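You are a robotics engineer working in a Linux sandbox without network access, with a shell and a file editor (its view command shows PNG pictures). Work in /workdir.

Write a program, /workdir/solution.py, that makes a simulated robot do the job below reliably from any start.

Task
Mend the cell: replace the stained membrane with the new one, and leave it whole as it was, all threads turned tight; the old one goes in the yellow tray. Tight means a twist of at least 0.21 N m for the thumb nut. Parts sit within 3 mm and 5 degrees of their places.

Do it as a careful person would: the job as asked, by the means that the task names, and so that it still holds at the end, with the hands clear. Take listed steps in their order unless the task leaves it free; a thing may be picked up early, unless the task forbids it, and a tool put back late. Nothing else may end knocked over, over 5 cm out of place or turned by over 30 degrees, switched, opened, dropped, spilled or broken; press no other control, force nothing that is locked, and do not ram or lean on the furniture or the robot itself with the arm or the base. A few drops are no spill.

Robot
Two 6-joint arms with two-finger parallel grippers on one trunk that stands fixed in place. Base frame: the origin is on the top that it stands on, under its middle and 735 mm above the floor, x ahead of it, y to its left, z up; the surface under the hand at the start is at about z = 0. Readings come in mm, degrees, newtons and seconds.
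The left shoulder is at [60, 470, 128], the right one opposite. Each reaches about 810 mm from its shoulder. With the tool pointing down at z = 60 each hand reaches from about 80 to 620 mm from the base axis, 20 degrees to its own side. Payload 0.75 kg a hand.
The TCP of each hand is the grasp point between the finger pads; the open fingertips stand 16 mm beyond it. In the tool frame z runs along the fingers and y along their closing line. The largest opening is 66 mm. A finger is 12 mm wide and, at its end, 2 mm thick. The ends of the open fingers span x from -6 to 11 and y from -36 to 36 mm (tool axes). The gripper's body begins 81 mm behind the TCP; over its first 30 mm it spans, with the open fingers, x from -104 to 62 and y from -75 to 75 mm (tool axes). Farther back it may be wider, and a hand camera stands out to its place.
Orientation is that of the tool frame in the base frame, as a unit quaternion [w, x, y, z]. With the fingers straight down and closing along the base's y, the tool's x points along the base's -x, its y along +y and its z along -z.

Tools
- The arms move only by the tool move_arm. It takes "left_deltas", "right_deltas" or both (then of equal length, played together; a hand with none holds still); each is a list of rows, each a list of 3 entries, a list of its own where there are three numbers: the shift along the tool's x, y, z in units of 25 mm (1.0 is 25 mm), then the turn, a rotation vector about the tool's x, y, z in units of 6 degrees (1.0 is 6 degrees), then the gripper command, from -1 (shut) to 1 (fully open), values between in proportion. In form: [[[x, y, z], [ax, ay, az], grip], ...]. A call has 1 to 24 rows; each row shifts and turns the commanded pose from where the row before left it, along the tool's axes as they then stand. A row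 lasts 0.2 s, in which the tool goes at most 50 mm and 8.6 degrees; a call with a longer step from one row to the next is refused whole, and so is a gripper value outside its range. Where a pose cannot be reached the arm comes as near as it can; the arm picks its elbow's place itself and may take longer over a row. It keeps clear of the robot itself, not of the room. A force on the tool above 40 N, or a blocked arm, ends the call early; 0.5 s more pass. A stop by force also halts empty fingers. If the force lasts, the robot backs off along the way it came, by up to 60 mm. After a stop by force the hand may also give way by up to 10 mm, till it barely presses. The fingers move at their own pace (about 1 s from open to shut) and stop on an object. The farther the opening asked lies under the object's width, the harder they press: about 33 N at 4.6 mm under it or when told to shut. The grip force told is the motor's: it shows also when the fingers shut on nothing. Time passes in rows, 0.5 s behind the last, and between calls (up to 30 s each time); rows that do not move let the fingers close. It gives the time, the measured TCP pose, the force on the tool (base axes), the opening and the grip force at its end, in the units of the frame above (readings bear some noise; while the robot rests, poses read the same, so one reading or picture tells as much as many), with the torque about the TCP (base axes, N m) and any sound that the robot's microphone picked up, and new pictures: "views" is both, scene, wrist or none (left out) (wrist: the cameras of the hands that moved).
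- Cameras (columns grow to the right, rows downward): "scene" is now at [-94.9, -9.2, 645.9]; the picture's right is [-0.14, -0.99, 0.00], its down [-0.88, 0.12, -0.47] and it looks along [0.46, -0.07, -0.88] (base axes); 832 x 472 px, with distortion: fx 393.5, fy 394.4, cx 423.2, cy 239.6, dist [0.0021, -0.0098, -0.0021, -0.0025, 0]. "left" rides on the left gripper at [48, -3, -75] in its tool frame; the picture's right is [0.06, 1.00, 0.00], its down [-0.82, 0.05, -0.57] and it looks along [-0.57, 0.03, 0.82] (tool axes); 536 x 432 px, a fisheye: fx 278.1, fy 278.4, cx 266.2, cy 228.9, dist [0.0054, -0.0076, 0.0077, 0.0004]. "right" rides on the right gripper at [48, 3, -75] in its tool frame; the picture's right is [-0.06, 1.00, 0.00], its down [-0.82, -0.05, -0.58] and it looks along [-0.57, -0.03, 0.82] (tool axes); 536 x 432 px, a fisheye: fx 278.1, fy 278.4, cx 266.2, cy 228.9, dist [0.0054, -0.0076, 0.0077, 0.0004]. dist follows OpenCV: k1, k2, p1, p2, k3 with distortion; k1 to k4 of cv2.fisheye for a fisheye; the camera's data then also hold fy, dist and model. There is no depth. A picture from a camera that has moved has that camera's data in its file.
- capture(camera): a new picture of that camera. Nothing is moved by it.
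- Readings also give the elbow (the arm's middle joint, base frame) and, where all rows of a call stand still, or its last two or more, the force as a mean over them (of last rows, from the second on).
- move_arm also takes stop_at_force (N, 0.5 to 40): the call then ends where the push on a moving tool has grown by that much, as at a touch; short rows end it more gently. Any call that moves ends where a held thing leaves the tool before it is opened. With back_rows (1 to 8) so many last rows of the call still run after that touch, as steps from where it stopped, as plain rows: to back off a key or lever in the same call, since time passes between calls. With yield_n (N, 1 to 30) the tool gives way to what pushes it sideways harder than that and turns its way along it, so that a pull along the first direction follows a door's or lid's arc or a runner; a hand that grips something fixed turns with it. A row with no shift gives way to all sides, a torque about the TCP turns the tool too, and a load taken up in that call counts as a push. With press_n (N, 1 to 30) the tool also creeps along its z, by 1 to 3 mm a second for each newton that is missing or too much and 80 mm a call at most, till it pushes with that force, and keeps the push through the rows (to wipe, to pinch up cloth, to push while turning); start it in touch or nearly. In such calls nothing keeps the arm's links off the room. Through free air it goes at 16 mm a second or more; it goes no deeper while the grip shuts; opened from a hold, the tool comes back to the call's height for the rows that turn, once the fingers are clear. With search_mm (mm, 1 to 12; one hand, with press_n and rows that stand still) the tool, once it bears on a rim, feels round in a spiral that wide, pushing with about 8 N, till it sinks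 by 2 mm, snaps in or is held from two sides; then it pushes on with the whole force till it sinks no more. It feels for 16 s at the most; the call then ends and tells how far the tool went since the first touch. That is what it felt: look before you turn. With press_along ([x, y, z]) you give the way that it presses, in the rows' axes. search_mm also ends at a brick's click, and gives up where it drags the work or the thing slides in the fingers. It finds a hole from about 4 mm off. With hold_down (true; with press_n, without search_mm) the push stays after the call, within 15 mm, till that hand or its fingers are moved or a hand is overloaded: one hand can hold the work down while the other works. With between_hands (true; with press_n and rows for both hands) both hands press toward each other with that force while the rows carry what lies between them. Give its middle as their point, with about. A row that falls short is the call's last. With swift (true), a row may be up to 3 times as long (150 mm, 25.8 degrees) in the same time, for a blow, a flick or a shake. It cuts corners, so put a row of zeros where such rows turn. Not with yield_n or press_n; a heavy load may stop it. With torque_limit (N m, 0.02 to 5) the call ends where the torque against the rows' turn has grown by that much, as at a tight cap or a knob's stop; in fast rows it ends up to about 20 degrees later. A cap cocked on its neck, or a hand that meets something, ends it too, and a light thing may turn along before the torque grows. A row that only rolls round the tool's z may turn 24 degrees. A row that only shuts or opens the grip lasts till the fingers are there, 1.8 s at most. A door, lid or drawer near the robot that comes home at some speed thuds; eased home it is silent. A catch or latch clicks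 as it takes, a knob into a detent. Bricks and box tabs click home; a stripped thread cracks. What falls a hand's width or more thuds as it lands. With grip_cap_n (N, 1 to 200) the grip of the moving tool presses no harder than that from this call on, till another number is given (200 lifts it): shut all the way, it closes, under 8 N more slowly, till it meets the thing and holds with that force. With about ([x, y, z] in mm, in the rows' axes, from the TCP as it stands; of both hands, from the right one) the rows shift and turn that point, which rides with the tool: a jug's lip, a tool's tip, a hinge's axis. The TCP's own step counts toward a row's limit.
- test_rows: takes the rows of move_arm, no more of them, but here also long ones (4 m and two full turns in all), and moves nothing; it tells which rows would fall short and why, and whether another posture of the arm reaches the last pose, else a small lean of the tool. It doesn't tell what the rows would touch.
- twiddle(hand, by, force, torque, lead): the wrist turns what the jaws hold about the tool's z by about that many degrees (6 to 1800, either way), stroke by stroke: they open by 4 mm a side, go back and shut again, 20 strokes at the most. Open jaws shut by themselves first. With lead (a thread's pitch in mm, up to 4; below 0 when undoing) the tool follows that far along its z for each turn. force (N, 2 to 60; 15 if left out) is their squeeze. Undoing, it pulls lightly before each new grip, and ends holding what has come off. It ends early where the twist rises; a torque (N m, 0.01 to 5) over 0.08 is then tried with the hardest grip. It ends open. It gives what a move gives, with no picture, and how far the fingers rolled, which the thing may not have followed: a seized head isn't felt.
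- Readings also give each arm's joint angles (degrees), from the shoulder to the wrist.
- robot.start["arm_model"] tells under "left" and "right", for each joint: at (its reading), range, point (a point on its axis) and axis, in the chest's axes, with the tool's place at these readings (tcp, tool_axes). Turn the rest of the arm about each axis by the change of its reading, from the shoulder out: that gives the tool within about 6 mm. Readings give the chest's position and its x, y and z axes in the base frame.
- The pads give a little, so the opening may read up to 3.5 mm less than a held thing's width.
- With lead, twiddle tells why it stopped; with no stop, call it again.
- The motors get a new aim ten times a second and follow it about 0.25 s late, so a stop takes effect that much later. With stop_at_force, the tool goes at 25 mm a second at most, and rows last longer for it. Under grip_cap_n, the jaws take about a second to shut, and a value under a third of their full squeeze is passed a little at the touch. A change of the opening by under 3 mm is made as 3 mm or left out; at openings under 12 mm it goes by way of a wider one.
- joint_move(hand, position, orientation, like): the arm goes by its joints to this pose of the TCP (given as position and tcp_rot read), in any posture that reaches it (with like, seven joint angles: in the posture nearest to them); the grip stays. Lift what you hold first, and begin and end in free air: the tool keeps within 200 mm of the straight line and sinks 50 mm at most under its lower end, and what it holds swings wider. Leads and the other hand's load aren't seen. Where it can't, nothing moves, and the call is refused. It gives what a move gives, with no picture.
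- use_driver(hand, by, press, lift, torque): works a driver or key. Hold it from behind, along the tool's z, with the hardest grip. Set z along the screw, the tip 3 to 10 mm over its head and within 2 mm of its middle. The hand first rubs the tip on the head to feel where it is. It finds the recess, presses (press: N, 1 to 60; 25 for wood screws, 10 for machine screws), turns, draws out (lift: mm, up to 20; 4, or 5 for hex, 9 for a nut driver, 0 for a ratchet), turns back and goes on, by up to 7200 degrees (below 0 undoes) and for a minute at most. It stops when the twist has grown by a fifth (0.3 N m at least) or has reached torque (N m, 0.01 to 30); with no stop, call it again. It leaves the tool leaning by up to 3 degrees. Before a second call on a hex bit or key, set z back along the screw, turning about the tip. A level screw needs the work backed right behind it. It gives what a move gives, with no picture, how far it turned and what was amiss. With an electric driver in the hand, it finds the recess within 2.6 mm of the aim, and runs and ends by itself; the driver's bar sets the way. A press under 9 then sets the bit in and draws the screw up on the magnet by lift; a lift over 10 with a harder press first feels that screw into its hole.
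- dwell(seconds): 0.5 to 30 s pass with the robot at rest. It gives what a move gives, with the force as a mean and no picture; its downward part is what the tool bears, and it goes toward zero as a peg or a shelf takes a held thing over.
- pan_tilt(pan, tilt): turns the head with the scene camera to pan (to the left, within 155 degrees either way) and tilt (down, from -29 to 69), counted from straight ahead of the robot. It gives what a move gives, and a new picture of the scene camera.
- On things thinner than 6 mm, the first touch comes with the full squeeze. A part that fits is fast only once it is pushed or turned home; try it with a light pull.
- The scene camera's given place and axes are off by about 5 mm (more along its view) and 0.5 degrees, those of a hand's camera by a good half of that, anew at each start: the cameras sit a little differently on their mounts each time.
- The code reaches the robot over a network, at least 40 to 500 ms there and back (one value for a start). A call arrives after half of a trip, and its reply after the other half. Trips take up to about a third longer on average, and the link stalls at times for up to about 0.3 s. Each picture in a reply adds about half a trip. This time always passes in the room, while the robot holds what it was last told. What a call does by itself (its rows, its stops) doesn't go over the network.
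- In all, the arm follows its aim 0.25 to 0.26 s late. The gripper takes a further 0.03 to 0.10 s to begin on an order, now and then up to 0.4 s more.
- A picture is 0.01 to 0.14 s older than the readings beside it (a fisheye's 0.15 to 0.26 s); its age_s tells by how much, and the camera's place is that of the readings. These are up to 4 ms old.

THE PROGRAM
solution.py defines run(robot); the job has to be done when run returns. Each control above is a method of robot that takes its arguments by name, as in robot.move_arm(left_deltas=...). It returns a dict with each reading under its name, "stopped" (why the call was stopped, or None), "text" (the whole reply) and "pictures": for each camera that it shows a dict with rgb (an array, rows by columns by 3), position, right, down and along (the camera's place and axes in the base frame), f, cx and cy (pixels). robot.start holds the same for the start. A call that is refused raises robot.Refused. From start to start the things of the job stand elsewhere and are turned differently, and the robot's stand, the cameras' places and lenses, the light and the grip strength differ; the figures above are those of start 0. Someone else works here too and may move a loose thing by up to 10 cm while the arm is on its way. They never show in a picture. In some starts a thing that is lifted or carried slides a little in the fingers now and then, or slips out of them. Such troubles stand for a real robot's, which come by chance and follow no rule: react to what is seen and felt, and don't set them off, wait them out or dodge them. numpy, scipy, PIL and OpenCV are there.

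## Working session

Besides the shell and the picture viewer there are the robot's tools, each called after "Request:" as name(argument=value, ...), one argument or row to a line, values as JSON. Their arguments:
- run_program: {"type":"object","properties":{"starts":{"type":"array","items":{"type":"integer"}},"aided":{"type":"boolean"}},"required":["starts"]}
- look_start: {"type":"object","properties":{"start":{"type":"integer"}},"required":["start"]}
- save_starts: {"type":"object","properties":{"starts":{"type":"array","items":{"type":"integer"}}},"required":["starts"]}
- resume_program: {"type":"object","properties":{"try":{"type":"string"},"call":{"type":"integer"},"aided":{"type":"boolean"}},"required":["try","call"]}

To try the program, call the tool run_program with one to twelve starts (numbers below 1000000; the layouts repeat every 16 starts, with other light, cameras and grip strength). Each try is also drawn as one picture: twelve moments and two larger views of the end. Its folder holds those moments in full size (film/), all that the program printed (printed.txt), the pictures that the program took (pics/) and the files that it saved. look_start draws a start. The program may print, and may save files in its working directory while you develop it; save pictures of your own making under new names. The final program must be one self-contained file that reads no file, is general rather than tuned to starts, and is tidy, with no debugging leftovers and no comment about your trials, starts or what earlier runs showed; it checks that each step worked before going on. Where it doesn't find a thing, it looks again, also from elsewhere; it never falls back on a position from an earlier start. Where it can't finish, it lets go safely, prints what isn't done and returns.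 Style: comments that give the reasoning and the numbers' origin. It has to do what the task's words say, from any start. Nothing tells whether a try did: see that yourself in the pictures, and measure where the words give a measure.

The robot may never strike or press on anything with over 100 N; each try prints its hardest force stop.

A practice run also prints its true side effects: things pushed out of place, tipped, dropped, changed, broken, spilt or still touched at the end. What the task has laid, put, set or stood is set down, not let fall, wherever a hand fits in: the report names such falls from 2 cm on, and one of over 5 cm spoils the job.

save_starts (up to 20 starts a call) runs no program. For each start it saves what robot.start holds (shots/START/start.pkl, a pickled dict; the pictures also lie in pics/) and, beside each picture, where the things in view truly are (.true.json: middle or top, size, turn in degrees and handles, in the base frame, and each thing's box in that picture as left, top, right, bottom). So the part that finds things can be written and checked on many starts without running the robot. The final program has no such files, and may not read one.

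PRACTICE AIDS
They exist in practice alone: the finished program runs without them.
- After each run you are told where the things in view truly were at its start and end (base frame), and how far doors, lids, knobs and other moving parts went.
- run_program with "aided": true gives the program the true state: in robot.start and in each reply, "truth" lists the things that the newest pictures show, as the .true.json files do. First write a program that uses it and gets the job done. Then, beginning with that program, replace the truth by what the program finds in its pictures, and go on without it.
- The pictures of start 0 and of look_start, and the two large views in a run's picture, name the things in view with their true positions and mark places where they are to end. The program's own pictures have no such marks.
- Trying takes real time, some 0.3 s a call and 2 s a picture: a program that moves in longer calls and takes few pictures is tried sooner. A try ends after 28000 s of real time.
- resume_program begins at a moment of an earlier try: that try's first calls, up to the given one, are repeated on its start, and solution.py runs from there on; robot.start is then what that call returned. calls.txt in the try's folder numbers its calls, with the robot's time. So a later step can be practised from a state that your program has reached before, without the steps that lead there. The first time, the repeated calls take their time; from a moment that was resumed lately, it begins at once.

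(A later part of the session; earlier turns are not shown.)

```bash
cd /workdir; sed -n 1,400p src/50_job.py
```

```text
# ---------------------------------------------------------------- the job

CLEAR = 114         # fingertips and what they hold travel at this height, over the nuts (102)
PITCH = 1.25        # of the studs' M8 thread
TIGHT = 0.21        # N m, as the task asks
TWIST = 0.32        # aimed at, as the reading is rough; the fingers slip on the knurl from about 0.4
TRAY_FLOOR = 4
REST_TOP = 18
SCENE_DOUBT = spread(2, 1, 0.5, 2)  # of a pose from the sweep


class Job:
    def __init__(self, robot):
        self.robot, self.cal = robot, Calibration()
        self.arms = [Arm(robot, side, self.cal) for side in ('left', 'right')]
        self.old = plate('stained membrane', 48, 6, (0.93, 0.83, 0.63), (88, 40))
        self.new = plate('new membrane', 48, 6, (1.05, 1.05, 1.05))
        self.covers = [plate('seal frame', 50, 6, (1.0, 0.39, 0.31), (76, 32)),
                       plate('feed spacer', 52, 7, (0.27, 0.48, 0.94), (76, 32)),
                       plate('cover block', 54, 16, (0.95, 0.92, 0.8)),
                       plate('clamp plate', 56, 8, (0.85, 0.86, 0.87))]
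        self.nuts = [nut('first thumb nut', STUD_U), nut('second thumb nut', -STUD_U)]
        self.tray = tray()
        self.stack = [self.old] + self.covers   # the plates on the cell, from the bottom up
        self.screwed = list(self.nuts)          # the nuts on their studs
        self.rest = None                        # where the new membrane's rest is
        self.table = Table()
        self.places = {}                        # spots kept free: name -> (thing, pose)
        self.scene_fix = np.eye(4)
        self.dark = None                        # the pixels that are dark in the first picture of the scene
        self.at_work, self.knows_cell = None, []
        self.astray = None                      # the thing that is not where it was last seen

    def steps(self):
        """Each can be begun again after trouble."""
        steps = [('find the cell, the tray and the new membrane', self.survey)]
        steps += [('take off the ' + n.name, partial(self.nut_off, n)) for n in self.nuts]
        pile = self.covers[::-1]
        steps += [('take off the ' + p.name, partial(self.plate_off, p, on)) for p, on in zip(pile, [None] + pile)]
        steps += [('lay the stained membrane in the tray', self.scrap)]
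        steps += [('put on the ' + p.name, partial(self.plate_on, p)) for p in [self.new] + self.covers]
        steps += [('screw on the ' + n.name, partial(self.nut_on, n)) for n in self.nuts]
        steps += [('tighten the ' + n.name, partial(self.tighten, n)) for n in self.nuts]
        steps += [('see that the stained membrane is still in the tray', self.scrap)]
        return steps + [('take the hands away', self.clear)]

    # ---- getting about

    def nearest(self, T):
        return min(self.arms, key=lambda arm: arm.distance(T))

    def arm_for(self, source, goal):
        """The arm to take up a thing that is to go to the goal: the one nearer to that, if it reaches."""
        arm = self.nearest(goal)
        return arm if arm.distance(source) < REACH else self.nearest(source)

    def above(self, arm, T):
        """The tool pose T, raised so far that the hand clears everything on the table."""
        under = TIP if arm.held is None else max(TIP, app(arm.hold, arm.held.corners())[:, 2].max())
        return shift(z=max(0, CLEAR + under - T[2, 3])) @ T

    def travel(self, arm, T, rest=3):
        """To the tool pose T, over everything on the table."""
        if self.at_work not in (None, arm):
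            self.park(self.at_work)
        self.at_work = arm
        if arm.winds_up(T):
            arm.go(self.above(arm, arm.where()))
            arm.roll_to(0)
        stations = [T]
        if np.linalg.norm(T[:2, 3] - arm.where()[:2, 3]) > 25:
            a, b = self.above(arm, arm.where()), self.above(arm, T)
            way = b[:2, 3] - a[:2, 3]
            closest = a[:2, 3] + np.clip(-a[:2, 3] @ way / (way @ way), 0, 1) * way
            stations = [a, b, T]
            if np.linalg.norm(closest) < 110:  # round the camera's mast
                stations.insert(1, pose(b[:3, :3], (130, closest[1], b[2, 3])))
        arm.go(*stations, rest=rest)
        if rest and arm.held_up(shift(z=3) @ T):
            raise Trouble('the %s hand is held up on its way down' % arm.side)

    def park(self, arm):
        """To its own side, where it hides nothing from the scene camera."""
        self.at_work = arm
        self.travel(arm, flat(200, arm.sign * 330, 270, arm.sign * 110) @ DOWN, rest=0)
        self.at_work = None

    def clear(self):
        if self.at_work:
            self.park(self.at_work)

    # ---- looking

    def scene(self):
        return View(self.robot.capture(camera='scene')['pictures']['scene'])

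    def seek(self, thing, heights, least):
        """Looks for a thing all over the table, ahead and, unless it is plain to see, to both sides."""
        finds = []
        for pan in [0] if thing.round else [0, 25, -25]:
            view = View(self.robot.pan_tilt(pan=pan, tilt=69)['pictures']['scene'])
            if thing.round:  # a nut is so small that only a new dark spot can be trusted
                view.blind = self.dark
            found = spot(view, self.scene_fix @ view.T, thing, heights, (200, 0), 420, SCENE_DOUBT)
            finds.append(self.best(thing, found))
            if finds[-1][0] > 1.5 * least:
                break
        if pan:
            self.robot.pan_tilt(pan=0, tilt=69)
        score, T, z = max(finds, key=lambda f: f[0])
        if score < least:
            raise Trouble('the %s is not to be seen' % thing.name)
        thing.T = levelled(turned_like(T, thing.T) if thing.round else T, z)

    def best(self, thing, found):
        """The first of these finds that is not another thing of much the same colour."""
        alike = [t for t in self.lying() + self.screwed
                 if t is not thing and t.T is not None and thing.likeness(t.colour) > 0.1]
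        near = [25, 25, 20] if thing.round else [15, 15, 8]  # plates may lie on one another
        for score, T, z in found:
            top = app(T, [0, 0, thing.height])
            if not any((np.abs(app(t.T, [0, 0, t.height]) - top) < near).all() for t in alike):
                return score, T, z
        return 0, None, 0

    def survey(self):
        for arm in self.arms:
            self.park(arm)
        self.scene_fix, cell = np.eye(4), whole_cell(self.stack)
        self.seek(cell, [0], 0.25)
        self.find_tray()
        self.seek(self.new, [REST_TOP], 0.2)
        self.rest = levelled(self.new.T, 0)
        view = self.scene()
        self.dark = cv2.dilate(np.uint8(self.nuts[0].likeness(view.img, view) > 0.3), np.ones((7, 7))) > 0
        if not self.knows_cell:
            self.cal.x[-3:] = cell.T[0, 3], cell.T[1, 3], yaw_of(cell.T)
        links = self.links()
        for arm in self.arms:
            if any(arm is self.nearest(self.stud(n)) for n in self.nuts):
                self.learn_cell(arm)
        # The scene camera is off by up to 15 mm, but much alike for all things.
        self.scene_fix = shift(*(self.cal.cell() - cell.T)[:3, 3])
        self.tray.T, self.new.T, self.rest = (self.scene_fix @ T for T in (self.tray.T, self.new.T, self.rest))
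        for n in self.nuts:
            n.T = self.stud(n) @ shift(z=self.height())
        self.table.update(view, self.scene_fix @ view.T, self.low_things() + self.high_things(), links)
        self.plan_places()

    def stud(self, nut):
        return self.cal.cell() @ shift(nut.u)

    def height(self):
        return SEAT + sum(p.height for p in self.stack)

    def look_at_cell(self, arm, view, doubt=np.zeros(6)):
        return arm.look(view, cell_shape(self.stack, [n.u for n in self.screwed]), self.cal.cell, doubt)

    def learn_cell(self, arm):
        """Looks at the cell from several sides, which tells its place and this arm's errors."""
        arm.set_jaws(66)
        views = (40, 0, 185, 0), (70, 0, 135, 0), (40, 40, 135, 30), (40, -30, 150, -30), (15, 0, 135, 0)
        good = 0
        for u, v, z, yaw in 2 * views:
            self.travel(arm, arm.facing(self.cal.cell()) @ flat(u, arm.sign * v, z, arm.sign * yaw) @ DOWN)
            arm.mounted = arm.mounted or arm.find_mount()
            good += self.look_at_cell(arm, arm.picture()) is not None
            if good >= 5 and arm.mounted:
                self.knows_cell.append(arm)
                return
        raise Trouble('the %s hand does not make out the cell' % arm.side)

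    def lying(self):
        away = self.stack + self.screwed + [arm.held for arm in self.arms] + [self.astray]
        return [t for t in [self.tray, self.old, self.new] + self.covers + self.nuts if t not in away]

    def low_things(self, but=None):
        """The corners of what the gripper's body passes over; it stays 98 mm above the table."""
        cell = self.cal.cell()
        fixed = [(self.rest, 110, 70, REST_TOP), (cell, 160, 69, 29), (cell, 206, 24, 6), (cell, LENGTH, 56, 85),
                 (np.eye(4), 100, 100, 20)]  # the last is the foot of the camera's mast
        loose = [app(t.T, t.corners()) for t in self.lying() if t is not but]
        return loose + [app(T, block(a, b, 0, top)) for T, a, b, top in fixed]

    def high_things(self):
        """The studs with their nuts, and the mast."""
        return [app(self.cal.cell(), block(LENGTH, 2 * NUT_R, 0, 102)), block(60, 60, 0, 102)]

    def links(self):
        return [P for arm in self.arms for P in arm.links()]

    def free_spot(self, thing, arms, near, **options):
        kept = [app(T, P) for other, T in self.places.values() if other is not thing for P in Table.needs(other, 14)]
        return self.table.room(thing, arms, near, self.low_things(thing), self.high_things(), kept, **options)

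    def plan_places(self):
        """Keeps spots free: one that both arms reach, one for the pile and one for each nut."""
        cell, self.places = self.cal.cell(), {}
        wanted = [('between', self.new, self.arms, cell)]
        if all(self.arm_for(a, b).distance(b) < REACH for a, b in ((cell, self.tray.T), (self.new.T, cell))):
            wanted = []
        wanted += [('pile', self.covers[-1], [self.nearest(cell)], cell)]
        wanted += [(n.name, n, [self.nearest(self.stud(n))], self.stud(n)) for n in self.nuts]
        for name, thing, arms, near in wanted:
            T = self.free_spot(thing, arms, near)
            if T is not None:
                self.places[name] = thing, T

    def room(self, name, thing, arms):
        """The spot kept under this name if it is still free, else the nearest that is."""
        view = self.scene()
        self.table.update(view, self.scene_fix @ view.T, self.low_things() + self.high_things(), self.links())
        T = self.free_spot(thing, arms, self.places.pop(name, (thing, self.cal.cell()))[1])
        if T is None:
            raise Trouble('there is no room for the ' + thing.name)
        self.places[name] = thing, T
        return T

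    def tops(self, thing, T, margin=0):
        """The heights of what the thing could lie on at T, or within the margin of it."""
        cell = self.cal.cell()
        tops = [(self.tray.T, TRAY_FLOOR), (self.rest, REST_TOP), (cell, self.height()), (cell, STUD_TOP)]
        tops += [(t.T, t.T[2, 3] + t.height) for t in self.lying() if t not in (thing, self.tray) and t.flat]
        heights = {z for S, z in tops if (np.abs((inv(S) @ T)[:2, 3]) - margin < [85, 45]).all()}
        return heights if TRAY_FLOOR in heights and not margin else heights | {0}

    def lay(self, thing, T):
        """Takes in that a thing is at T; flat on the table or on a known thing, if it is that near."""
        z = min(self.tops(thing, T), key=lambda z: abs(z - T[2, 3]))
        thing.flat = abs(z - T[2, 3]) < 5 and tilt_of(T) < 4
        thing.T = levelled(T, z) if thing.flat else T

    def find(self, arm, thing, view):
        """Finds a thing that should lie flat about under the hand camera, or on the table near by."""
        found = spot(view, arm.eye(), thing, {thing.T[2, 3], 0}, thing.T[:2, 3], 130, spread(3, 3, 2, 3))
        score, T, z = self.best(thing, found)
        if score < 0.25:
            return False
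        if thing.round:  # it stays turned as suits the hand
            T = turned_like(T, thing.T)
        T = arm.look(view, thing.shape, levelled(T, z), spread(10, 0.3, 0.3, 5), near=T)
        if T is not None:
            thing.T = levelled(T, z)
        return T is not None

    def look_again(self, arm, thing, view):
        """Whether the thing still lies where it did; takes its place more exactly."""
        T = arm.look(view, thing.shape, thing.T, spread(2.5, 0.3, 0.3, 2) if thing.flat else spread(3, 3, 4, 3))
        if T is None or thing.match(view, inv(arm.eye()) @ T) < 0.3:
            return False
        if thing.flat:
            thing.T = levelled(T, thing.T[2, 3])
        else:
            self.lay(thing, T)
        return True

    def seen_at(self, arm, thing, T, doubt):
        """The thing's pose if it is to be seen at about T, else None."""
        view = arm.picture()
        seen = arm.look(view, thing.shape, T, doubt)
        return seen if seen is not None and thing.match(view, inv(arm.eye()) @ seen) > 0.3 else None

    def measure(self, arm):
        """Takes the pose of the held thing in the fingers. Returns the picture with the thing masked out."""
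        view, thing = arm.picture(), arm.held
        for scale in (1, 4):
            # The jaws fix it across them, so it can only shift along x and z and turn about y.
            doubt = np.r_[1.5 * scale, 0.7, 1.2 * scale, np.radians([1, 1.5 * scale, 0.7])]
            found = fit(view, thing.shape, inv(arm.camera()) @ arm.hold, np.diag(doubt ** 2))
            if found.quality > 0.4 and thing.match(view, found.C) > 0.3:
                arm.hold = arm.camera() @ found.C
                view.blind |= thing.hides(view, found.C)
                return view
        raise Trouble('the %s is not to be seen in the fingers' % thing.name)

    # ---- taking and putting

    @staticmethod
    def grip_pose(arm, thing, T):
        if thing.round:
            return arm.facing(T) @ shift(z=NUT_HEAD + TIP) @ DOWN
        # The tips stay above whatever the plate lies on, also on the low side of one that leans.
        return arm.facing(T) @ shift(GRIP_U, 0, max(1.5, thing.height - 10, 7 * abs(T[2, 1])) + TIP) @ DOWN

    def shut_on(self, arm, thing):
        """Grips the thing from just above it."""
        G = self.grip_pose(arm, thing, thing.T)
        arm.go(G @ shift(z=-3), step=8)
        arm.settle(G, across=2.0, along=0.7, tries=7)
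        if np.abs(arm.error(G)[:3]).max() > (2.5 if thing.flat else 5):
            raise Trouble('the fingers do not get down beside the ' + thing.name)
        arm.jaws(0)
        if not arm.grips(thing):
            raise Trouble('the fingers have missed the ' + thing.name)
        arm.held, arm.hold = thing, inv(G) @ arm.facing(thing.T)
        arm.hold[[0, 2], 3] = (inv(arm.where()) @ thing.T)[[0, 2], 3]

    def hover(self, arm, thing):
        """Finds the thing with the hand's camera, from above where it was."""
        G = shift(z=70) @ self.grip_pose(arm, thing, thing.T)
        if arm.held:  # from the side, or the load would hide it
            G = min((G @ shift(-25, v) for v in (-90, 90)), key=lambda T: abs(T[0, 3] - 230))
        else:
            arm.set_jaws(min(thing.width + 14, 66))
        self.travel(arm, self.above(arm, G))
        arm.mounted = arm.mounted or arm.find_mount()
        find = self.find if thing.flat else self.look_again
        if not find(arm, thing, self.measure(arm) if arm.held else arm.picture()):
            self.astray = thing
            raise Trouble('the %s is not where it was' % thing.name)

    def cramped(self, arm, thing):
        """Whether a thing that has come to lie elsewhere than it was put leaves no room for the hand."""
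        if thing.T[2, 3] != 0 or any(np.hypot(*gap(T, thing.T)[:2]) < 8 for _, T in self.places.values()):
            return False
        T = self.free_spot(thing, [arm], thing.T, fussy=False)
        if T is not None and thing.round and not thing.tip % 180:  # it can be taken from any side
            thing.T = turned_like(thing.T, T)
        return T is not None and np.abs(gap(T, thing.T) * [1, 1, 1, 0, 0, 30]).max() > 3

    def drag(self, arm, thing):
        """Draws the thing to a free spot with the fingertips pressed on its top, on either side of its hole."""
        T = self.free_spot(thing, [arm], thing.T)
        top = 2 * NUT_R - 3 if thing.tip % 180 else thing.height
        if thing.round and not thing.tip % 180:  # the fingers then spread along what is in the way
            thing.T = heading(thing.T, T[:2, 3])
            T = turned_like(T, thing.T)
        arm.set_jaws(14 if thing.round else 24)
        G = arm.facing(thing.T) @ shift(0 if thing.round else STUD_U, 0, top + TIP) @ DOWN
        self.travel(arm, shift(z=15) @ G)
        arm.settle(shift(z=6) @ G, across=2, along=2, tries=3)
        if arm.error(G)[2] < -11:
            raise Trouble('the fingers do not get down onto the ' + thing.name)
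        G = shift(z=-6) @ G  # which presses with about 6 N
        arm.go(G, T @ inv(thing.T) @ G, step=4, rest=3)
        arm.go(shift(z=30) @ arm.where(), step=8)
        thing.T = T

    def take_from_table(self, arm, thing):
        self.hover(arm, thing)
        if self.cramped(arm, thing):
            self.drag(arm, thing)
            self.hover(arm, thing)
        for above in (50, 20):
            self.travel(arm, self.grip_pose(arm, thing, thing.T) @ shift(z=-above))
            if not self.look_again(arm, thing, arm.picture()):
                raise Trouble('the %s has been moved' % thing.name)
        self.shut_on(arm, thing)
        arm.go(shift(z=35) @ arm.where(), step=10, rest=2)

    def take_from_cell(self, arm, thing):
        arm.set_jaws(thing.width + 14)
        for u, z in ((60, 135), (GRIP_U + 10, 125)):
            self.travel(arm, arm.facing(self.cal.cell()) @ shift(u, 0, z) @ DOWN)
            seen = self.look_at_cell(arm, arm.picture())
        if seen is None:
            raise Trouble('the cell does not look as it should')
        thing.T, thing.flat = self.cal.cell() @ shift(z=self.height() - thing.height), True
        self.shut_on(arm, thing)
        self.stack.remove(thing)
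        arm.go(shift(z=CLEAR - thing.T[2, 3]) @ self.grip_pose(arm, thing, thing.T), step=6, rest=2)

    def fetch(self, thing, goal=None):
        """Returns an arm that holds the thing and reaches the goal."""
        arm = next((arm for arm in self.arms if arm.held is thing), None)
        if arm is None:
            if thing in self.screwed:
                take, source = self.unscrew, self.stud(thing)
            elif thing in self.stack:
                take, source = self.take_from_cell, self.cal.cell()
            else:
                take, source = self.take_from_table, thing.T
            arm = self.arm_for(source, source if goal is None else goal)
            if arm not in self.knows_cell and arm.distance(self.cal.cell()) < REACH:
                self.learn_cell(arm)
            take(arm, thing)
            self.measure(arm)
        if goal is not None and arm is not self.nearest(goal) and (thing.round or arm.distance(goal) >= REACH):
            self.put(arm, self.room('between', thing, self.arms))
            return self.fetch(thing, goal)
        return arm

    def lower(self, arm, T):
        """Lowers the held thing until it rests at about T. A hard push would make it slide."""
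        for beyond in (1, 3.5, 6):
            arm.shake_to(arm.placing(shift(z=-beyond) @ T))
            if arm.held_pose()[2, 3] < T[2, 3] + 0.7 + 0.65 * beyond:  # the height may be read 3 mm off
                return
        raise Trouble('the %s does not come to rest at its place' % arm.held.name)

    def release(self, arm, T):
        thing = arm.held
        thing.T, thing.flat = levelled(arm.held_pose(), T[2, 3]), True
        # The arm's push is taken back first, or the fingers would sink as they open.
        arm.play(arm.between(arm.command, arm.aim(arm.where()), 10))
        arm.jaws(thing.width + 10)
        arm.held = None

    def put(self, arm, T):
        """Sets the held thing down at T."""
```

```bash
cd /workdir; sed -n 400,800p src/50_job.py
```

```text
        """Sets the held thing down at T."""
        thing, T = arm.held, arm.facing(T)
        self.travel(arm, arm.placing(shift(z=35) @ T))
        self.measure(arm)
        arm.go(arm.placing(shift(z=9) @ T), step=8)
        arm.settle(arm.placing(shift(z=6) @ T), across=2, along=2, tries=3)
        self.lower(arm, T)
        self.release(arm, T)
        arm.go(shift(z=40) @ arm.where(), step=10, rest=3)
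        if not self.look_again(arm, thing, arm.picture()):
            raise Trouble('the %s does not lie as it was put' % thing.name)

    # ---- the plates

    def plate_off(self, thing, below):
        """The plates are piled up, so that they come to hand in the order in which they go back."""
        arm = self.fetch(thing)
        if below and arm.distance(below.T) < REACH + 20:
            self.hover(arm, below)
            self.put(arm, below.T @ shift(z=below.height))
        else:
            self.put(arm, self.room('pile', thing, [arm]))

    def find_tray(self):
        self.clear()
        self.seek(self.tray, [0], 0.22)

    def in_tray(self):
        place = app(inv(self.tray.T), self.old.T[:3, 3]) if self.old in self.lying() else np.inf
        return self.old.flat and (np.abs(place) < [70, 45, 14]).all()

    def scrap(self):
        if self.in_tray():
            self.find_tray()
            self.hover(self.nearest(self.old.T), self.old)
        if self.in_tray():
            return
        arm = self.fetch(self.old, self.tray.T)
        self.travel(arm, arm.placing(arm.facing(self.tray.T) @ shift(z=CLEAR)))
        # The scene camera sees in under the hand whether the tray is still there.
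        view = self.scene()
        score, T, _ = spot(view, self.scene_fix @ view.T, self.tray, [0], self.tray.T[:2, 3], 130, SCENE_DOUBT)[0]
        if score < 0.2 or np.hypot(*gap(self.tray.T, T)[:2]) > 10 or abs(T[:3, 0] @ self.tray.T[:3, 1]) > 0.15:
            self.find_tray()
        self.put(arm, self.tray.T @ shift(z=TRAY_FLOOR))

    def plate_on(self, thing):
        if thing in self.stack:
            return
        arm = self.fetch(thing, self.cal.cell())
        self.slide_home(arm, self.onto_studs(arm))

    def sight_studs(self, arm):
        """Measures the held thing and, past it or through its hole, the cell. Returns the cell's pose."""
        # The load bends the arm a little further than the filter knows.
        seen = self.look_at_cell(arm, self.measure(arm), spread(0.6, 0.3, 0, 0))
        return self.cal.cell() if seen is None else levelled(seen, 0)

    def shake_down(self, arm, place, z, tries):
        """Shakes the held thing down its studs to the height z, never pushing far beyond where it is.

        Where it sticks, it is tried ever farther aside. Returns the place at which it sank, or None.
        """
        stuck = 0
        while arm.held_pose()[2, 3] > z + 2:
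            if stuck == tries:
                return None
            before = arm.held_pose()[2, 3]
            # Steps of the golden angle fill a disc evenly, here about 1.5 mm apart.
            aside = place @ shift(*app(turn('z', 137.5 * stuck), [0.85 * np.sqrt(max(0, stuck - 1)), 0, 0]))
            T = arm.placing(aside @ shift(z=max(z - 3, before - 7)))
            arm.shake_to(T, 1.4 + 0.4 * min(stuck, 3))
            arm.correct(arm.error(T) * [0.5, 0.5, 0, 0.5, 0.5, 0.5])
            place, stuck = (aside, 0) if arm.held_pose()[2, 3] < before - 1.5 else (place, stuck + 1)
        return place

    def onto_studs(self, arm):
        cell = arm.facing(self.cal.cell())
        self.travel(arm, arm.placing(cell @ shift(z=CLEAR)))
        self.measure(arm)
        for tries in (4, 8, 14):
            arm.settle(arm.placing(cell @ shift(z=STUD_TOP + 7)), across=1.5, along=2, tries=3)
            cell = arm.facing(self.sight_studs(arm))
            arm.settle(arm.placing(cell @ shift(z=STUD_TOP + 4)), across=0.8, along=2, tries=4)
            place = self.shake_down(arm, cell, STUD_TOP - 7, tries)
            if place is not None:
                return place
            arm.go(arm.placing(cell @ shift(z=STUD_TOP + 9)), step=6, rest=2)
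            self.measure(arm)
        raise Trouble('the %s does not go onto the studs' % arm.held.name)

    def slide_home(self, arm, cell):
        thing, T = arm.held, cell @ shift(z=self.height())
        # A plate that rubs on a stud catches on the ledge where the thread ends.
        if self.shake_down(arm, cell, LEDGE - 5, 8) is None:
            raise Trouble('the %s sticks on the studs' % thing.name)
        if arm.held_pose()[2, 3] > T[2, 3] + 6:
            arm.go(arm.placing(shift(z=4) @ T), step=4)
        self.lower(arm, T)
        self.release(arm, T)
        arm.go(cell @ shift(GRIP_U, 0, CLEAR + TIP) @ DOWN, step=10, rest=3)
        if self.seen_at(arm, thing, T, spread(0.8, 0.4, 0.3, 0.6)) is None:
            self.astray = thing
            raise Trouble('the %s does not lie on the cell as it should' % thing.name)
        self.stack.append(thing)

    # ---- the nuts

    def onto_nut(self, arm, thing):
        """Brings the open fingers round the nut on its stud. Returns how high the nut's foot is."""
        arm.set_jaws(42)
        T = self.stud(thing) @ shift(z=self.height() + 3)
        self.travel(arm, shift(z=26) @ self.grip_pose(arm, thing, T))
        T = self.seen_at(arm, thing, T, spread(0.5, 3, 0, 0))
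        if T is None:
            self.astray = thing
            raise Trouble('the %s is not to be seen on its stud' % thing.name)
        thing.T = levelled(T, max(T[2, 3], self.height()))
        G = self.grip_pose(arm, thing, shift(z=0.5) @ thing.T)
        arm.go(shift(z=4) @ G, step=8)
        arm.settle(G, across=1.0, along=1.5)
        return thing.T[2, 3]

    def unscrew(self, arm, thing):
        self.onto_nut(arm, thing)
        home = arm.roll_at()
        for stroke in range(12):  # it takes some six turns
            arm.roll_to(ROLL)
            arm.jaws(0)
            if not arm.grips(thing):
                raise Trouble('the fingers have missed the ' + thing.name)
            low = arm.where()[2, 3]
            # Told to rise by 16 mm, the soft arm pulls with some 10 N; only a free nut lets it.
            arm.rise(16)
            arm.roll(-2 * ROLL)
            if arm.where()[2, 3] > low + 6:
                break
            arm.rise(-16 + PITCH * 2 * ROLL / 360)
            arm.jaws(40)
        else:
            raise Trouble('the %s does not come off' % thing.name)
        self.screwed.remove(thing)
        arm.held, arm.hold = thing, inv(shift(z=NUT_HEAD + TIP - 0.5) @ DOWN)
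        arm.rise(12)
        arm.roll_to(home)

    def nut_off(self, thing):
        arm = self.fetch(thing)
        self.put(arm, self.room(thing.name, thing, [arm]))

    def grip_anew(self, arm, thing):
        """Takes the fingers back round the nut for the next clockwise stroke."""
        arm.jaws(40)
        arm.roll_to(-ROLL)
        arm.jaws(0)
        if not arm.grips(thing):
            raise Trouble('the fingers have missed the ' + thing.name)

    def start_thread(self, arm):
        """Sets the held nut on its stud and gives it a turn. Tells whether the thread has taken."""
        thing = arm.held
        # From here the stud shows just beside the nut.
        self.travel(arm, arm.placing(arm.facing(self.stud(thing)) @ shift(-22, 0, CLEAR)))
        stud = arm.facing(self.sight_studs(arm) @ shift(thing.u))
        arm.go(arm.placing(stud @ shift(z=STUD_TOP + 10)))
        arm.settle(arm.placing(stud @ shift(z=STUD_TOP + 4)), across=0.7, along=2, tries=5)
        stud = self.shake_down(arm, stud, STUD_TOP - 4, 10)  # it sinks by 3 mm before the thread begins
        if stud is None:
            arm.rise(20)
            return False
        arm.shake_to(arm.placing(stud @ shift(z=STUD_TOP - 5)))
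        arm.roll_to(ROLL, step=14, rise=-1, torque_limit=0.1)
        self.grip_anew(arm, thing)
        arm.roll(2 * ROLL, step=14, rise=-2 * PITCH, torque_limit=0.1)
        if arm.rise(20) > 5:
            return False
        arm.rise(-19)
        return True

    def run_down(self, arm, thing, free=0):
        """Turns the nut until it meets the clamp plate; for so many strokes it is known to run free."""
        for stroke in range(9):
            self.grip_anew(arm, thing)
            # The stop comes a moment late, and fingers that slip on the knurl for long roll off it.
            step = 14 if stroke < free else 7
            if arm.roll(2 * ROLL, step=step, rise=-PITCH * 2 * ROLL / 360, torque_limit=0.06):
                arm.jaws(40)
                arm.go(self.above(arm, arm.where()), step=10)
                return
        raise Trouble('the %s does not come down' % thing.name)

    def nut_on(self, thing):
        if thing in self.screwed:
            arm = self.nearest(self.stud(thing))
            self.onto_nut(arm, thing)
            return self.run_down(arm, thing)
        arm = self.fetch(thing, self.stud(thing))
        if not any(self.start_thread(arm) for _ in range(3)):
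            raise Trouble('the %s does not take on its stud' % thing.name)
        self.screwed.append(thing)
        arm.held, thing.T = None, self.stud(thing) @ shift(z=self.height())
        self.run_down(arm, thing, free=4)  # it takes some six turns in all

    def tighten(self, thing):
        arm = self.nearest(self.stud(thing))
        if thing not in self.screwed:
            self.nut_on(thing)
        if self.onto_nut(arm, thing) > self.height() + 3:
            self.unscrew(arm, thing)
            raise Trouble('the %s stuck on its way down' % thing.name)
        # The wrist's own friction shows in the torque, so that is felt first, with the fingers open.
        arm.roll(-30)
        friction = []
        for _ in range(4):
            arm.roll(3, rest=2)
            friction.append(arm.moment[2])
        arm.jaws(0)
        twists = [0, 0]
        while len(twists) < 25 and min(twists[-2:]) < TWIST:  # it grows by 0.02 N m a degree
            arm.roll(2, rest=2)
            twists.append(arm.moment[2] - np.mean(friction))
        if np.mean(twists[-2:]) < 1.25 * TIGHT:
            self.run_down(arm, thing)
            raise Trouble('the %s took a twist of only %.2f N m' % (thing.name, max(twists)))
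        arm.jaws(40)
        arm.go(self.above(arm, arm.where()), step=10)

    # ---- after trouble

    def raise_hand(self):
        """Brings the hand up. What has slipped out of it, or does not come along, is then astray."""
        arm = self.at_work
        if arm is None:
            return
        if arm.held:
            arm.jaws(0)
            here, thing = arm.where(), arm.held
            thing.T = arm.held_pose()
            if arm.grips(thing):
                arm.go(self.above(arm, here), step=8, rest=2)
                if arm.error(self.above(arm, here))[2] < 10:
                    return
                arm.go(here, step=8)
            self.astray, arm.held = thing, None
        if arm.opening > 3:
            arm.jaws(min(66, arm.opening + 12))
        arm.go(self.above(arm, arm.where()), step=8, rest=2)

    def glance(self, arm, thing, T):
        """Whether the thing, fallen in any way, is to be seen with the hand at the level pose T."""
        self.travel(arm, T @ DOWN)
        arm.mounted = arm.mounted or arm.find_mount()
        view, centre = arm.picture(), thing.T[:2, 3]
        if not thing.round:
            score, T, _ = self.best(thing, spot(view, arm.eye(), thing, [0, 20, 40, 65, 90], centre, 130,
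                                                spread(5, 9, 10, 5)))
            if score > 0.35:
                self.lay(thing, T)
            return score > 0.35
        found = [how_it_lies(view, arm.eye(), thing, T) for z in self.tops(thing, thing.T, 130)
                 for T in sweep(view, arm.eye(), thing, z, centre, 130, 4) if z in self.tops(thing, T)]
        score, T, tip = self.best(thing, sorted(found, key=lambda f: -f[0]))
        if score > 13:  # a nut scores about 20, other dark things up to 10
            thing.T, thing.tip = T if tip % 180 else turned_like(T, thing.T), tip
        return score > 13

    def scan(self, thing):
        """Looks for a thing with a hand's camera, from several sides."""
        arm = self.nearest(thing.T)
        if arm.held:
            return False
        arm.set_jaws(66)
        near = arm.facing(levelled(thing.T, 0))
        for u, v in ((30, 0), (50, 60), (50, -60)):
            if self.glance(arm, thing, near @ shift(u, v, 150)):
                # How a nut lies is sure only where no finger hides a part of it.
                if not thing.round or self.glance(arm, thing, pose(near[:3, :3], thing.T[:3, 3]) @ shift(25, 0, 130)):
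                    return True
        return False

    def locate(self, thing):
        if not self.scan(thing):
            self.clear()
            self.seek(thing, [0, 20, 40], 0.15)
            if not self.scan(thing) and not any(arm.held for arm in self.arms):
                raise Trouble('the %s is not to be found' % thing.name)

    def turn_over(self, arm, thing, S):
        """Takes a fallen nut and sets it down at S, leaning along its x, which turns the nut towards upright.

        The gripper's body lets the hand lean by 45 degrees with its camera low, and by 35 the other way.
        A nut that is upside down falls back unless it gets both, so it is first brought to S as it is.
        """
        lean, turned = 0, 45
        if thing.tip == 180 and np.hypot(*gap(S, thing.T)[:2]) < 12:
            lean, turned, thing.T = 35, 80, turned_like(thing.T, S)
        elif thing.tip == 180:
            turned, thing.T = 0, arm.facing(thing.T) @ turn('z', 180)
        N = thing.T @ tipped(thing.tip)
        G = pose(thing.T[:3, :3], app(N, [0, 0, NUT_MIDDLE])) @ turn('y', lean) @ turn('z', 180)
        G = G @ shift(-TIP_X, 0, TIP - 2.5) @ DOWN
        arm.set_jaws(50)
        self.travel(arm, G @ shift(z=-45))
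        seen = arm.look(arm.picture(), thing.shape, N, spread(3, 3, 3, 3))
        if seen is None:
            raise Trouble('the %s has rolled on' % thing.name)
        N, G = (shift(*(seen - N)[:2, 3]) @ T for T in (N, G))
        arm.go(G @ shift(z=-3), step=8)
        arm.settle(G, across=2.0, along=1.2, tries=4)
        arm.jaws(0)
        if not arm.grips(thing):
            raise Trouble('the fingers have missed the ' + thing.name)
        grip = inv(N) @ arm.where()
        # If it does not get down there, it goes back.
        for T, tip in ((S @ turn('z', 180), thing.tip - turned), (thing.T, thing.tip)):
            thing.T, P = T, T @ tipped(tip) @ grip
            arm.go(self.above(arm, arm.where()), step=10)
            self.travel(arm, shift(z=20) @ P)
            arm.settle(shift(z=6) @ P, across=3, along=2, tries=3)
            arm.shake_to(shift(z=-2) @ P)
            if arm.error(P)[2] > -6:
                break
        arm.jaws(50)
        arm.go(P @ shift(z=-50), step=10)

    def set_upright(self, thing):
        arm = self.nearest(thing.T)
        for aside in (-65, 65):  # leaning straight towards the shoulder would stretch the wrist out
            near = heading(levelled(thing.T, 0), arm.shoulder[:2]) @ turn('z', aside * arm.sign)
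            S = self.free_spot(thing, [arm], near, fussy=False, leaning=True)
            if S is not None:
                break
        else:
            raise Trouble('there is no room to turn the %s over' % thing.name)
        for _ in range(7):  # from upside down it takes four rounds
            if np.hypot(*gap(S, thing.T)[:2]) > 25 and self.cramped(arm, thing):
                self.drag(arm, thing)
            else:
                self.turn_over(arm, thing, S)
            self.locate(thing)
            if not thing.tip:
                return
        raise Trouble('the %s does not come to lie upright' % thing.name)

    def trace(self, thing):
        """Finds a thing that has slipped or been moved, and takes in whether it is on the cell."""
        if thing in self.screwed:
            self.screwed.remove(thing)
        self.locate(thing)
        if thing.tip:
            self.set_upright(thing)
        x, y, z = app(inv(self.cal.cell()), thing.T[:3, 3])
        if thing.round and np.hypot(x - thing.u, y) < 4 and self.height() - 5 < z < STUD_TOP + 3:
            self.screwed.append(thing)
        elif not thing.round and np.hypot(x, y) < 4 and thing.flat and abs(z - self.height()) < 1:
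            self.stack.append(thing)

    def recover(self):
        self.raise_hand()
        if self.astray:
            self.trace(self.astray)
            self.astray = None

    def set_down(self):
        """Puts what the hand still holds on a free spot."""
        arm = self.at_work
        T = self.free_spot(arm.held, [arm], levelled(arm.held_pose(), 0)) if arm and arm.held else None
        if T is not None:
            self.travel(arm, arm.placing(shift(z=20) @ arm.facing(T)))
            arm.go(arm.placing(arm.facing(T)), step=4, rest=3)
            self.release(arm, T)

    def give_up(self):
        for action in (self.raise_hand, self.set_down, self.raise_hand, self.clear):
            with suppress(Trouble, self.robot.Refused):
                action()


def run(robot):
    job = Job(robot)
    steps = job.steps()
    for k, (what, step) in enumerate(steps):
        for attempt in range(8):
            try:
                if attempt:
                    job.recover()
                step()
                break
            except (Trouble, robot.Refused) as trouble:
                print('Trouble while trying to %s: %s.' % (what, trouble))
        else:
            job.give_up()
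            print('Not done: %s.' % '; '.join(what for what, _ in steps[k:]))
            return
    print('The cell is mended.')
```

```bash
cd /workdir; cat src/40_arm.py
```

```text
# ---------------------------------------------------------------- arms

JOINTS = [0, 1, 3, 4, 5, 6]  # the third of the seven listed joints is a dummy
TIP = 15.5                   # the fingertips' ends beyond the TCP
TIP_X = 3.0                  # their middle along the tool's x (they span -1 to 7)
ROLL = 165                   # the wrist rolls 175 degrees either way
REACH = 560                  # from the shoulder, with the tool upright and the elbow still well bent
FRICTION = np.radians([0.4, 0.9, -0.9, 0.4, 0.4, 0.5])  # each joint sticks within this of its aim


def finger_points(opening, side):
    """Tool-frame ends of a fingertip's three outline edges (end, back, belly), as its camera sees them."""
    P = np.array([[7.14, -0.18, 15.4], [-1.11, -0.24, 15.27], [8.76, 1.96, 14.75],
                  [11.54, 7.37, 1.43], [-14.79, 3.54, -22.44]])
    P[:, 1] = side * (P[:, 1] + opening / 2)
    return P


def finger_shape(opening):
    shape = Shape()
    for side in (-1, 1):
        a, b, c, d, e = finger_points(opening, side)
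        shape.line(0.85 * a + 0.15 * b, 0.15 * a + 0.85 * b, 0.9)
        shape.line(0.85 * c + 0.15 * d, d, 1.5)
        shape.line(0.95 * b + 0.05 * e, e, 4.5)
    return shape


class Trouble(Exception):
    """A step did not work."""


class Chain:
    """An arm's kinematics, from the arm_model of the start."""

    def __init__(self, model, chest):
        self.q0 = np.radians(model['at'])[JOINTS]
        self.axes = np.array(model['axis'], float)[JOINTS]
        self.axes /= np.linalg.norm(self.axes, axis=1)[:, None]
        self.points = app(chest, model['point'])[JOINTS]
        self.axes = self.axes @ chest[:3, :3].T
        self.T0 = chest @ pose(orthonormal(np.array(model['tool_axes']).T), model['tcp'])

    def forward(self, q):
        """The tool's pose, its Jacobian and the joints' places."""
        M, axes, points = np.eye(4), [], []
        for R, axis, point in zip(rot(self.axes * (q - self.q0)[:, None]), self.axes, self.points):
            axes.append(M[:3, :3] @ axis)
            points.append(app(M, point))
            M = M @ pose(R, point - R @ point)
        T, axes, points = M @ self.T0, np.array(axes), np.array(points)
        return T, np.vstack([np.cross(axes, T[:3, 3] - points).T, axes.T]), points

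    def inverse(self, T, q):
        for _ in range(40):
            F, J, _ = self.forward(q)
            error = np.r_[T[:3, 3] - F[:3, 3], rotvec(T[:3, :3] @ F[:3, :3].T)]
            step = np.linalg.lstsq(J, error, rcond=1e-6)[0]
            q = q + step * min(1, 0.4 / (np.abs(step).max() + 1e-12))
            if np.abs(step).max() < 1e-5:
                break
        return q


class Calibration:
    """A Kalman filter over what the readings leave out, and over the cell's place.

    For each arm: 6 joint zeros, the sag of shoulder and elbow, a shift of the whole arm and a
    turn of the camera on its mount. Then the cell's x, y and yaw.
    """
    PER_ARM = 14

    def __init__(self):
        arm = np.r_[np.radians([1.5, 2.5, 2.5, 3, 3, 2, 1, 1.5]), 3, 3, 3, np.radians([0.25] * 3)]
        self.x = np.zeros(2 * self.PER_ARM + 3)
        self.cov = np.diag(np.r_[arm, arm, 8, 8, 1.5] ** 2)

    def cell(self, x=None):
        cx, cy, yaw = (self.x if x is None else x)[-3:]
        return flat(cx, cy, 0, yaw)

    def jacobian(self, predict):
        C = predict(self.x)
        return C, np.stack([gap(C, predict(self.x + e * 1e-5)) * 1e5 for e in np.eye(len(self.x))], 1)

    def update(self, J, prior, change, posterior):
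        """Takes in that a pose with this Jacobian and prior covariance was found to differ by change."""
        gain = self.cov @ J.T @ np.linalg.inv(prior)
        self.x = self.x + gain @ change
        self.cov = self.cov - gain @ (prior - posterior) @ gain.T


class Arm:
    """One arm, moved in true base coordinates."""
    MOST_TRIM = spread(6, 14, 2, 2)

    def __init__(self, robot, side, calibration):
        self.robot, self.side, self.cal = robot, side, calibration
        self.sign = 1 if side == 'left' else -1
        self.own = slice(0, Calibration.PER_ARM) if side == 'left' else slice(Calibration.PER_ARM, -3)
        start = robot.start
        self.chain = Chain(start['arm_model'][side], pose(np.array(start['chest axes']).T, start['chest position']))
        self.shoulder = self.chain.points[1]
        self.read(start)
        self.command = self.reading
        self.grip = 1.0
        self.mounted = False
        self.held, self.hold = None, None  # the thing in the fingers, and its pose in the tool's frame
        self.trim = np.array([0, 0, 3.0, 0, 0, 0])  # added to each aim, against the sag
        self.mount = inv(self.reading) @ View(start['pictures'][side]).T
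        # The readings' error about the TCP is some millimetres only, which ties the joint zeros together.
        _, J = self.cal.jacobian(self.where)
        prior = J[:3] @ self.cal.cov @ J[:3].T
        self.cal.update(J[:3], prior, np.zeros(3), np.linalg.inv(np.linalg.inv(prior) + np.eye(3) / 6 ** 2))

    def read(self, reply):
        w, x, y, z = reply[self.side + '_tcp_rot']
        self.reading = pose(Rotation.from_quat([x, y, z, w]).as_matrix(), reply[self.side + '_position'])
        self.q = self.chain.inverse(self.reading, np.radians(reply[self.side + '_joint angles'])[JOINTS])
        self.opening = reply[self.side + '_opening']
        self.moment = np.array(reply[self.side + '_moment'])

    # ---- between readings and the true pose

    def true_pose(self, q, x):
        x = x[self.own]
        reach = np.linalg.norm((self.chain.forward(q)[2] - self.shoulder)[:, :2], axis=1)
        sag = np.array([0, x[6] * reach[4] / 500, x[7] * (reach[4] - reach[2]) / 300, 0, 0, 0])
        return shift(*x[8:11]) @ self.chain.forward(q + x[:6] + sag)[0]

    def where(self, x=None):
        return self.true_pose(self.q, self.cal.x if x is None else x)

    def camera(self, x=None):
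        """The camera's pose in the tool's frame; the turn is about the fingertips, which are seen."""
        x = (self.cal.x if x is None else x)[self.own]
        return shift(z=TIP) @ pose(rot(x[11:14])) @ shift(z=-TIP) @ self.mount

    def aim(self, T):
        """The command that brings the tool to the true pose T."""
        T = pose(rot(self.trim[3:]) @ T[:3, :3], T[:3, 3] + self.trim[:3])
        goal = self.chain.inverse(T, self.q)
        q = goal
        for _ in range(3):
            q = q + goal - self.chain.inverse(self.true_pose(q, self.cal.x), goal)
        return self.chain.forward(q)[0]

    def distance(self, T):
        return np.linalg.norm(T[:2, 3] - self.shoulder[:2])

    def facing(self, T):
        """T, or T turned half round: whichever has its x, the camera's side, towards this arm."""
        way = (self.shoulder[:2] - T[:2, 3]) / self.distance(T) + [0, self.sign]
        return T if T[:2, 0] @ way >= 0 else T @ turn('z', 180)

    def links(self):
        """Corners of boxes round the upper arm, the forearm and the hand with its load."""
        joints = self.chain.forward(self.q)[2]
        cube = block(90, 90, -45, 45)
        hand = app(self.where(), np.vstack([block(210, 160, -200, -60), block(150, 80, 0, 30)]))
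        return [np.vstack([joints[a] + cube, joints[b] + cube]) for a, b in ((1, 2), (2, 4))] + [hand]

    def held_pose(self):
        return self.where() @ self.hold

    def placing(self, T):
        """The tool's pose that has the held thing at T."""
        return T @ inv(self.hold)

    # ---- motion

    def play(self, poses, **options):
        """Commands these poses, one a row. Returns why it stopped, or None."""
        for first in range(0, len(poses), 24):
            rows = []
            for T in poses[first:first + 24]:
                step = gap(self.command, T)
                rows.append([list(step[:3] / 25), list(np.degrees(step[3:]) / 6), self.grip])
                self.command = T
            reply = self.robot.move_arm(**{self.side + '_deltas': rows}, **options)
            self.read(reply)
            if reply['stopped']:
                self.command = self.reading
                if 'torque' not in reply['stopped']:
                    raise Trouble(reply['stopped'])
                return reply['stopped']
            if 'out of reach' in reply['text']:  # the command then stays where the arm has got to
                self.command = self.reading @ self.sag()
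                raise Trouble('the %s hand does not reach that pose' % self.side)

    @staticmethod
    def between(A, B, step):
        d = gap(A, B)
        n = int(np.ceil(max(1e-6, np.linalg.norm(d[:3]) / step, np.degrees(np.linalg.norm(d[3:])) / 7)))
        return [nudge(A, d * (k + 1) / n) for k in range(n)]

    def past_friction(self, goal, before):
        """The command that makes each joint that comes from before stop at the goal, not short of it."""
        q = self.chain.inverse(goal, self.q)
        way = q - self.chain.inverse(before, self.q)
        return self.chain.forward(q + 0.85 * np.abs(FRICTION) * np.clip(way / np.radians(0.6), -1, 1))[0]

    def go(self, *stations, step=30, rest=0):
        """Straight through these true poses."""
        poses, before = [self.command], self.reading
        for T in stations:
            goal = self.aim(T)
            poses += self.between(poses[-1], self.past_friction(goal, before @ self.sag()), step)
            before = goal @ inv(self.sag())
        self.play(poses[1:] + poses[-1:] * rest)

    def sag(self):
        """From the pose as read to the command that would hold it there, in the tool's frame."""
        return inv(self.reading) @ pose(rot(self.trim[3:]) @ self.reading[:3, :3], self.reading[:3, 3] + self.trim[:3])

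    def roll_at(self):
        """The last joint's angle about the tool's z."""
        return np.degrees(self.q[5]) * np.sign(self.chain.axes[5] @ self.chain.T0[:3, 2])

    def winds_up(self, T):
        """Whether the short way round to T is in doubt, or would cross the wrist's stop."""
        q = self.q
        for P in self.between(self.where(), T, 50):
            q = self.chain.inverse(P, q)
        return max(abs(q[5]), np.linalg.norm(gap(self.where(), T)[3:])) > np.radians(ROLL)

    def roll(self, degrees, step=23, rise=0.0, rest=0, **options):
        """Rolls the wrist; above 0 is clockwise from above."""
        n = max(1, int(np.ceil(abs(degrees) / step)))
        poses = [shift(z=rise * k / n) @ self.command @ turn('z', degrees * k / n) for k in range(1, n + 1)]
        return self.play(poses + poses[-1:] * rest, **options)

    def roll_to(self, angle, **options):
        return self.roll(angle - self.roll_at(), **options)

    def rise(self, mm):
        """Moves the command straight up. Returns how far the tool has followed."""
        z = self.where()[2, 3]
        self.play(self.between(self.command, shift(z=mm) @ self.command, 10))
        return self.where()[2, 3] - z

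    def wiggle(self, centre, size):
        """A dying swing of the aim, which leaves each joint in the middle of its friction."""
        q = self.chain.inverse(centre, self.q)
        swings = np.linspace(size, 0.7, 9) * (-1.0) ** np.arange(9)
        return [self.chain.forward(q + a * FRICTION)[0] for a in np.r_[swings, -0.35, 0]]

    def error(self, T):
        """The shift and turn, in base axes, from where the tool is to T."""
        now = self.where()
        return np.r_[T[:3, 3] - now[:3, 3], rotvec(T[:3, :3] @ now[:3, :3].T)]

    def held_up(self, T):
        """Whether the tool has stayed above its aim for T by more than friction accounts for."""
        return self.error(T)[2] + self.trim[2] < -10

    def settle(self, T, across=1.0, along=1.5, tries=6):
        """Goes to T and corrects until the readings agree, sideways and in height. Tells whether they do."""
        trim = self.trim
        for k in range(tries):
            self.shake_to(T)
            error = self.error(T)
            # A turn counts by what it comes to at a plate's holes.
            if np.hypot(*error[:2]) + STUD_U * abs(error[5]) < across and abs(error[2]) < along:
                return True
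            if self.held_up(T):
                break
            self.correct(error * (0.9 if k == 0 else 0.55))
        if np.abs(error[:3]).max() > 4:  # it is held up, which says nothing about the sag
            self.trim = trim
        return False

    def correct(self, error):
        self.trim = np.clip(self.trim + error, -self.MOST_TRIM, self.MOST_TRIM)

    def shake_to(self, T, size=1.4):
        """Goes to T once, as near as what the tool touches lets it."""
        goal = self.aim(T)
        self.play(self.between(self.command, goal, 10) + self.wiggle(goal, size))

    def set_jaws(self, opening):
        """For the moves to come."""
        self.grip = float(np.clip(opening / 33 - 1, -1, 1))

    def jaws(self, opening):
        self.set_jaws(opening)
        self.play([self.command] * 2)

    def grips(self, thing):
        return -3.5 < self.opening - thing.width < 0.6  # the pads give by up to 3.5 mm

    # ---- sight

    def eye(self):
        return self.where() @ self.camera()

    def picture(self):
        view = View(self.robot.capture(camera=self.side)['pictures'][self.side])
        rows, cols = np.indices((view.h, view.w))
        view.blind = np.hypot(cols - view.c[0], rows - view.c[1]) > 285  # the fisheye's rim
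        for side in (-1, 1):
            a, b, c, d, e = finger_points(self.opening, side)
            outline = [a, c, c + 2 * (d - c), [14, side * 120, -20], [-20, side * 120, -70], b + 2.2 * (e - b), b]
            view.blind |= view.cover(app(inv(self.camera()), outline))
        return view

    def find_mount(self):
        """Places the camera by the fingertips in its picture."""
        view = View(self.robot.capture(camera=self.side)['pictures'][self.side])
        found = fit(view, finger_shape(self.opening), inv(self.mount), np.diag(spread(3, 3, 0.25, 0.25) ** 2))
        if found.quality > 0.7:
            self.mount = inv(found.C)
        return found.quality > 0.7

    def look(self, view, shape, T, doubt, near=None, least=0.4):
        """The true pose of a thing believed at T, or None. T may be a function of the filter's state."""
        place = T if callable(T) else lambda x: T
        C0, J = self.cal.jacobian(lambda x: inv(self.where(x) @ self.camera(x)) @ place(x))
        # What the filter's model leaves over is about 0.3 mm and 0.1 degrees.
        prior = J @ self.cal.cov @ J.T + np.diag(doubt ** 2 + spread(0.3, 0.3, 0.1, 0.1) ** 2)
        start = C0 if np.diag(prior)[:3].max() < 0.7 ** 2 else None
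        if near is not None:
            start = search(view, shape, inv(self.eye()) @ near, np.diag(spread(1.5, 3, 2, 1) ** 2))
        found = fit(view, shape, C0, prior, start)
        change = gap(C0, found.C)
        if found.quality < least or found.count < 10 or change @ np.linalg.solve(prior, change) > 40:
            return None
        self.cal.update(J, prior, change, found.cov)
        return self.eye() @ found.C
```

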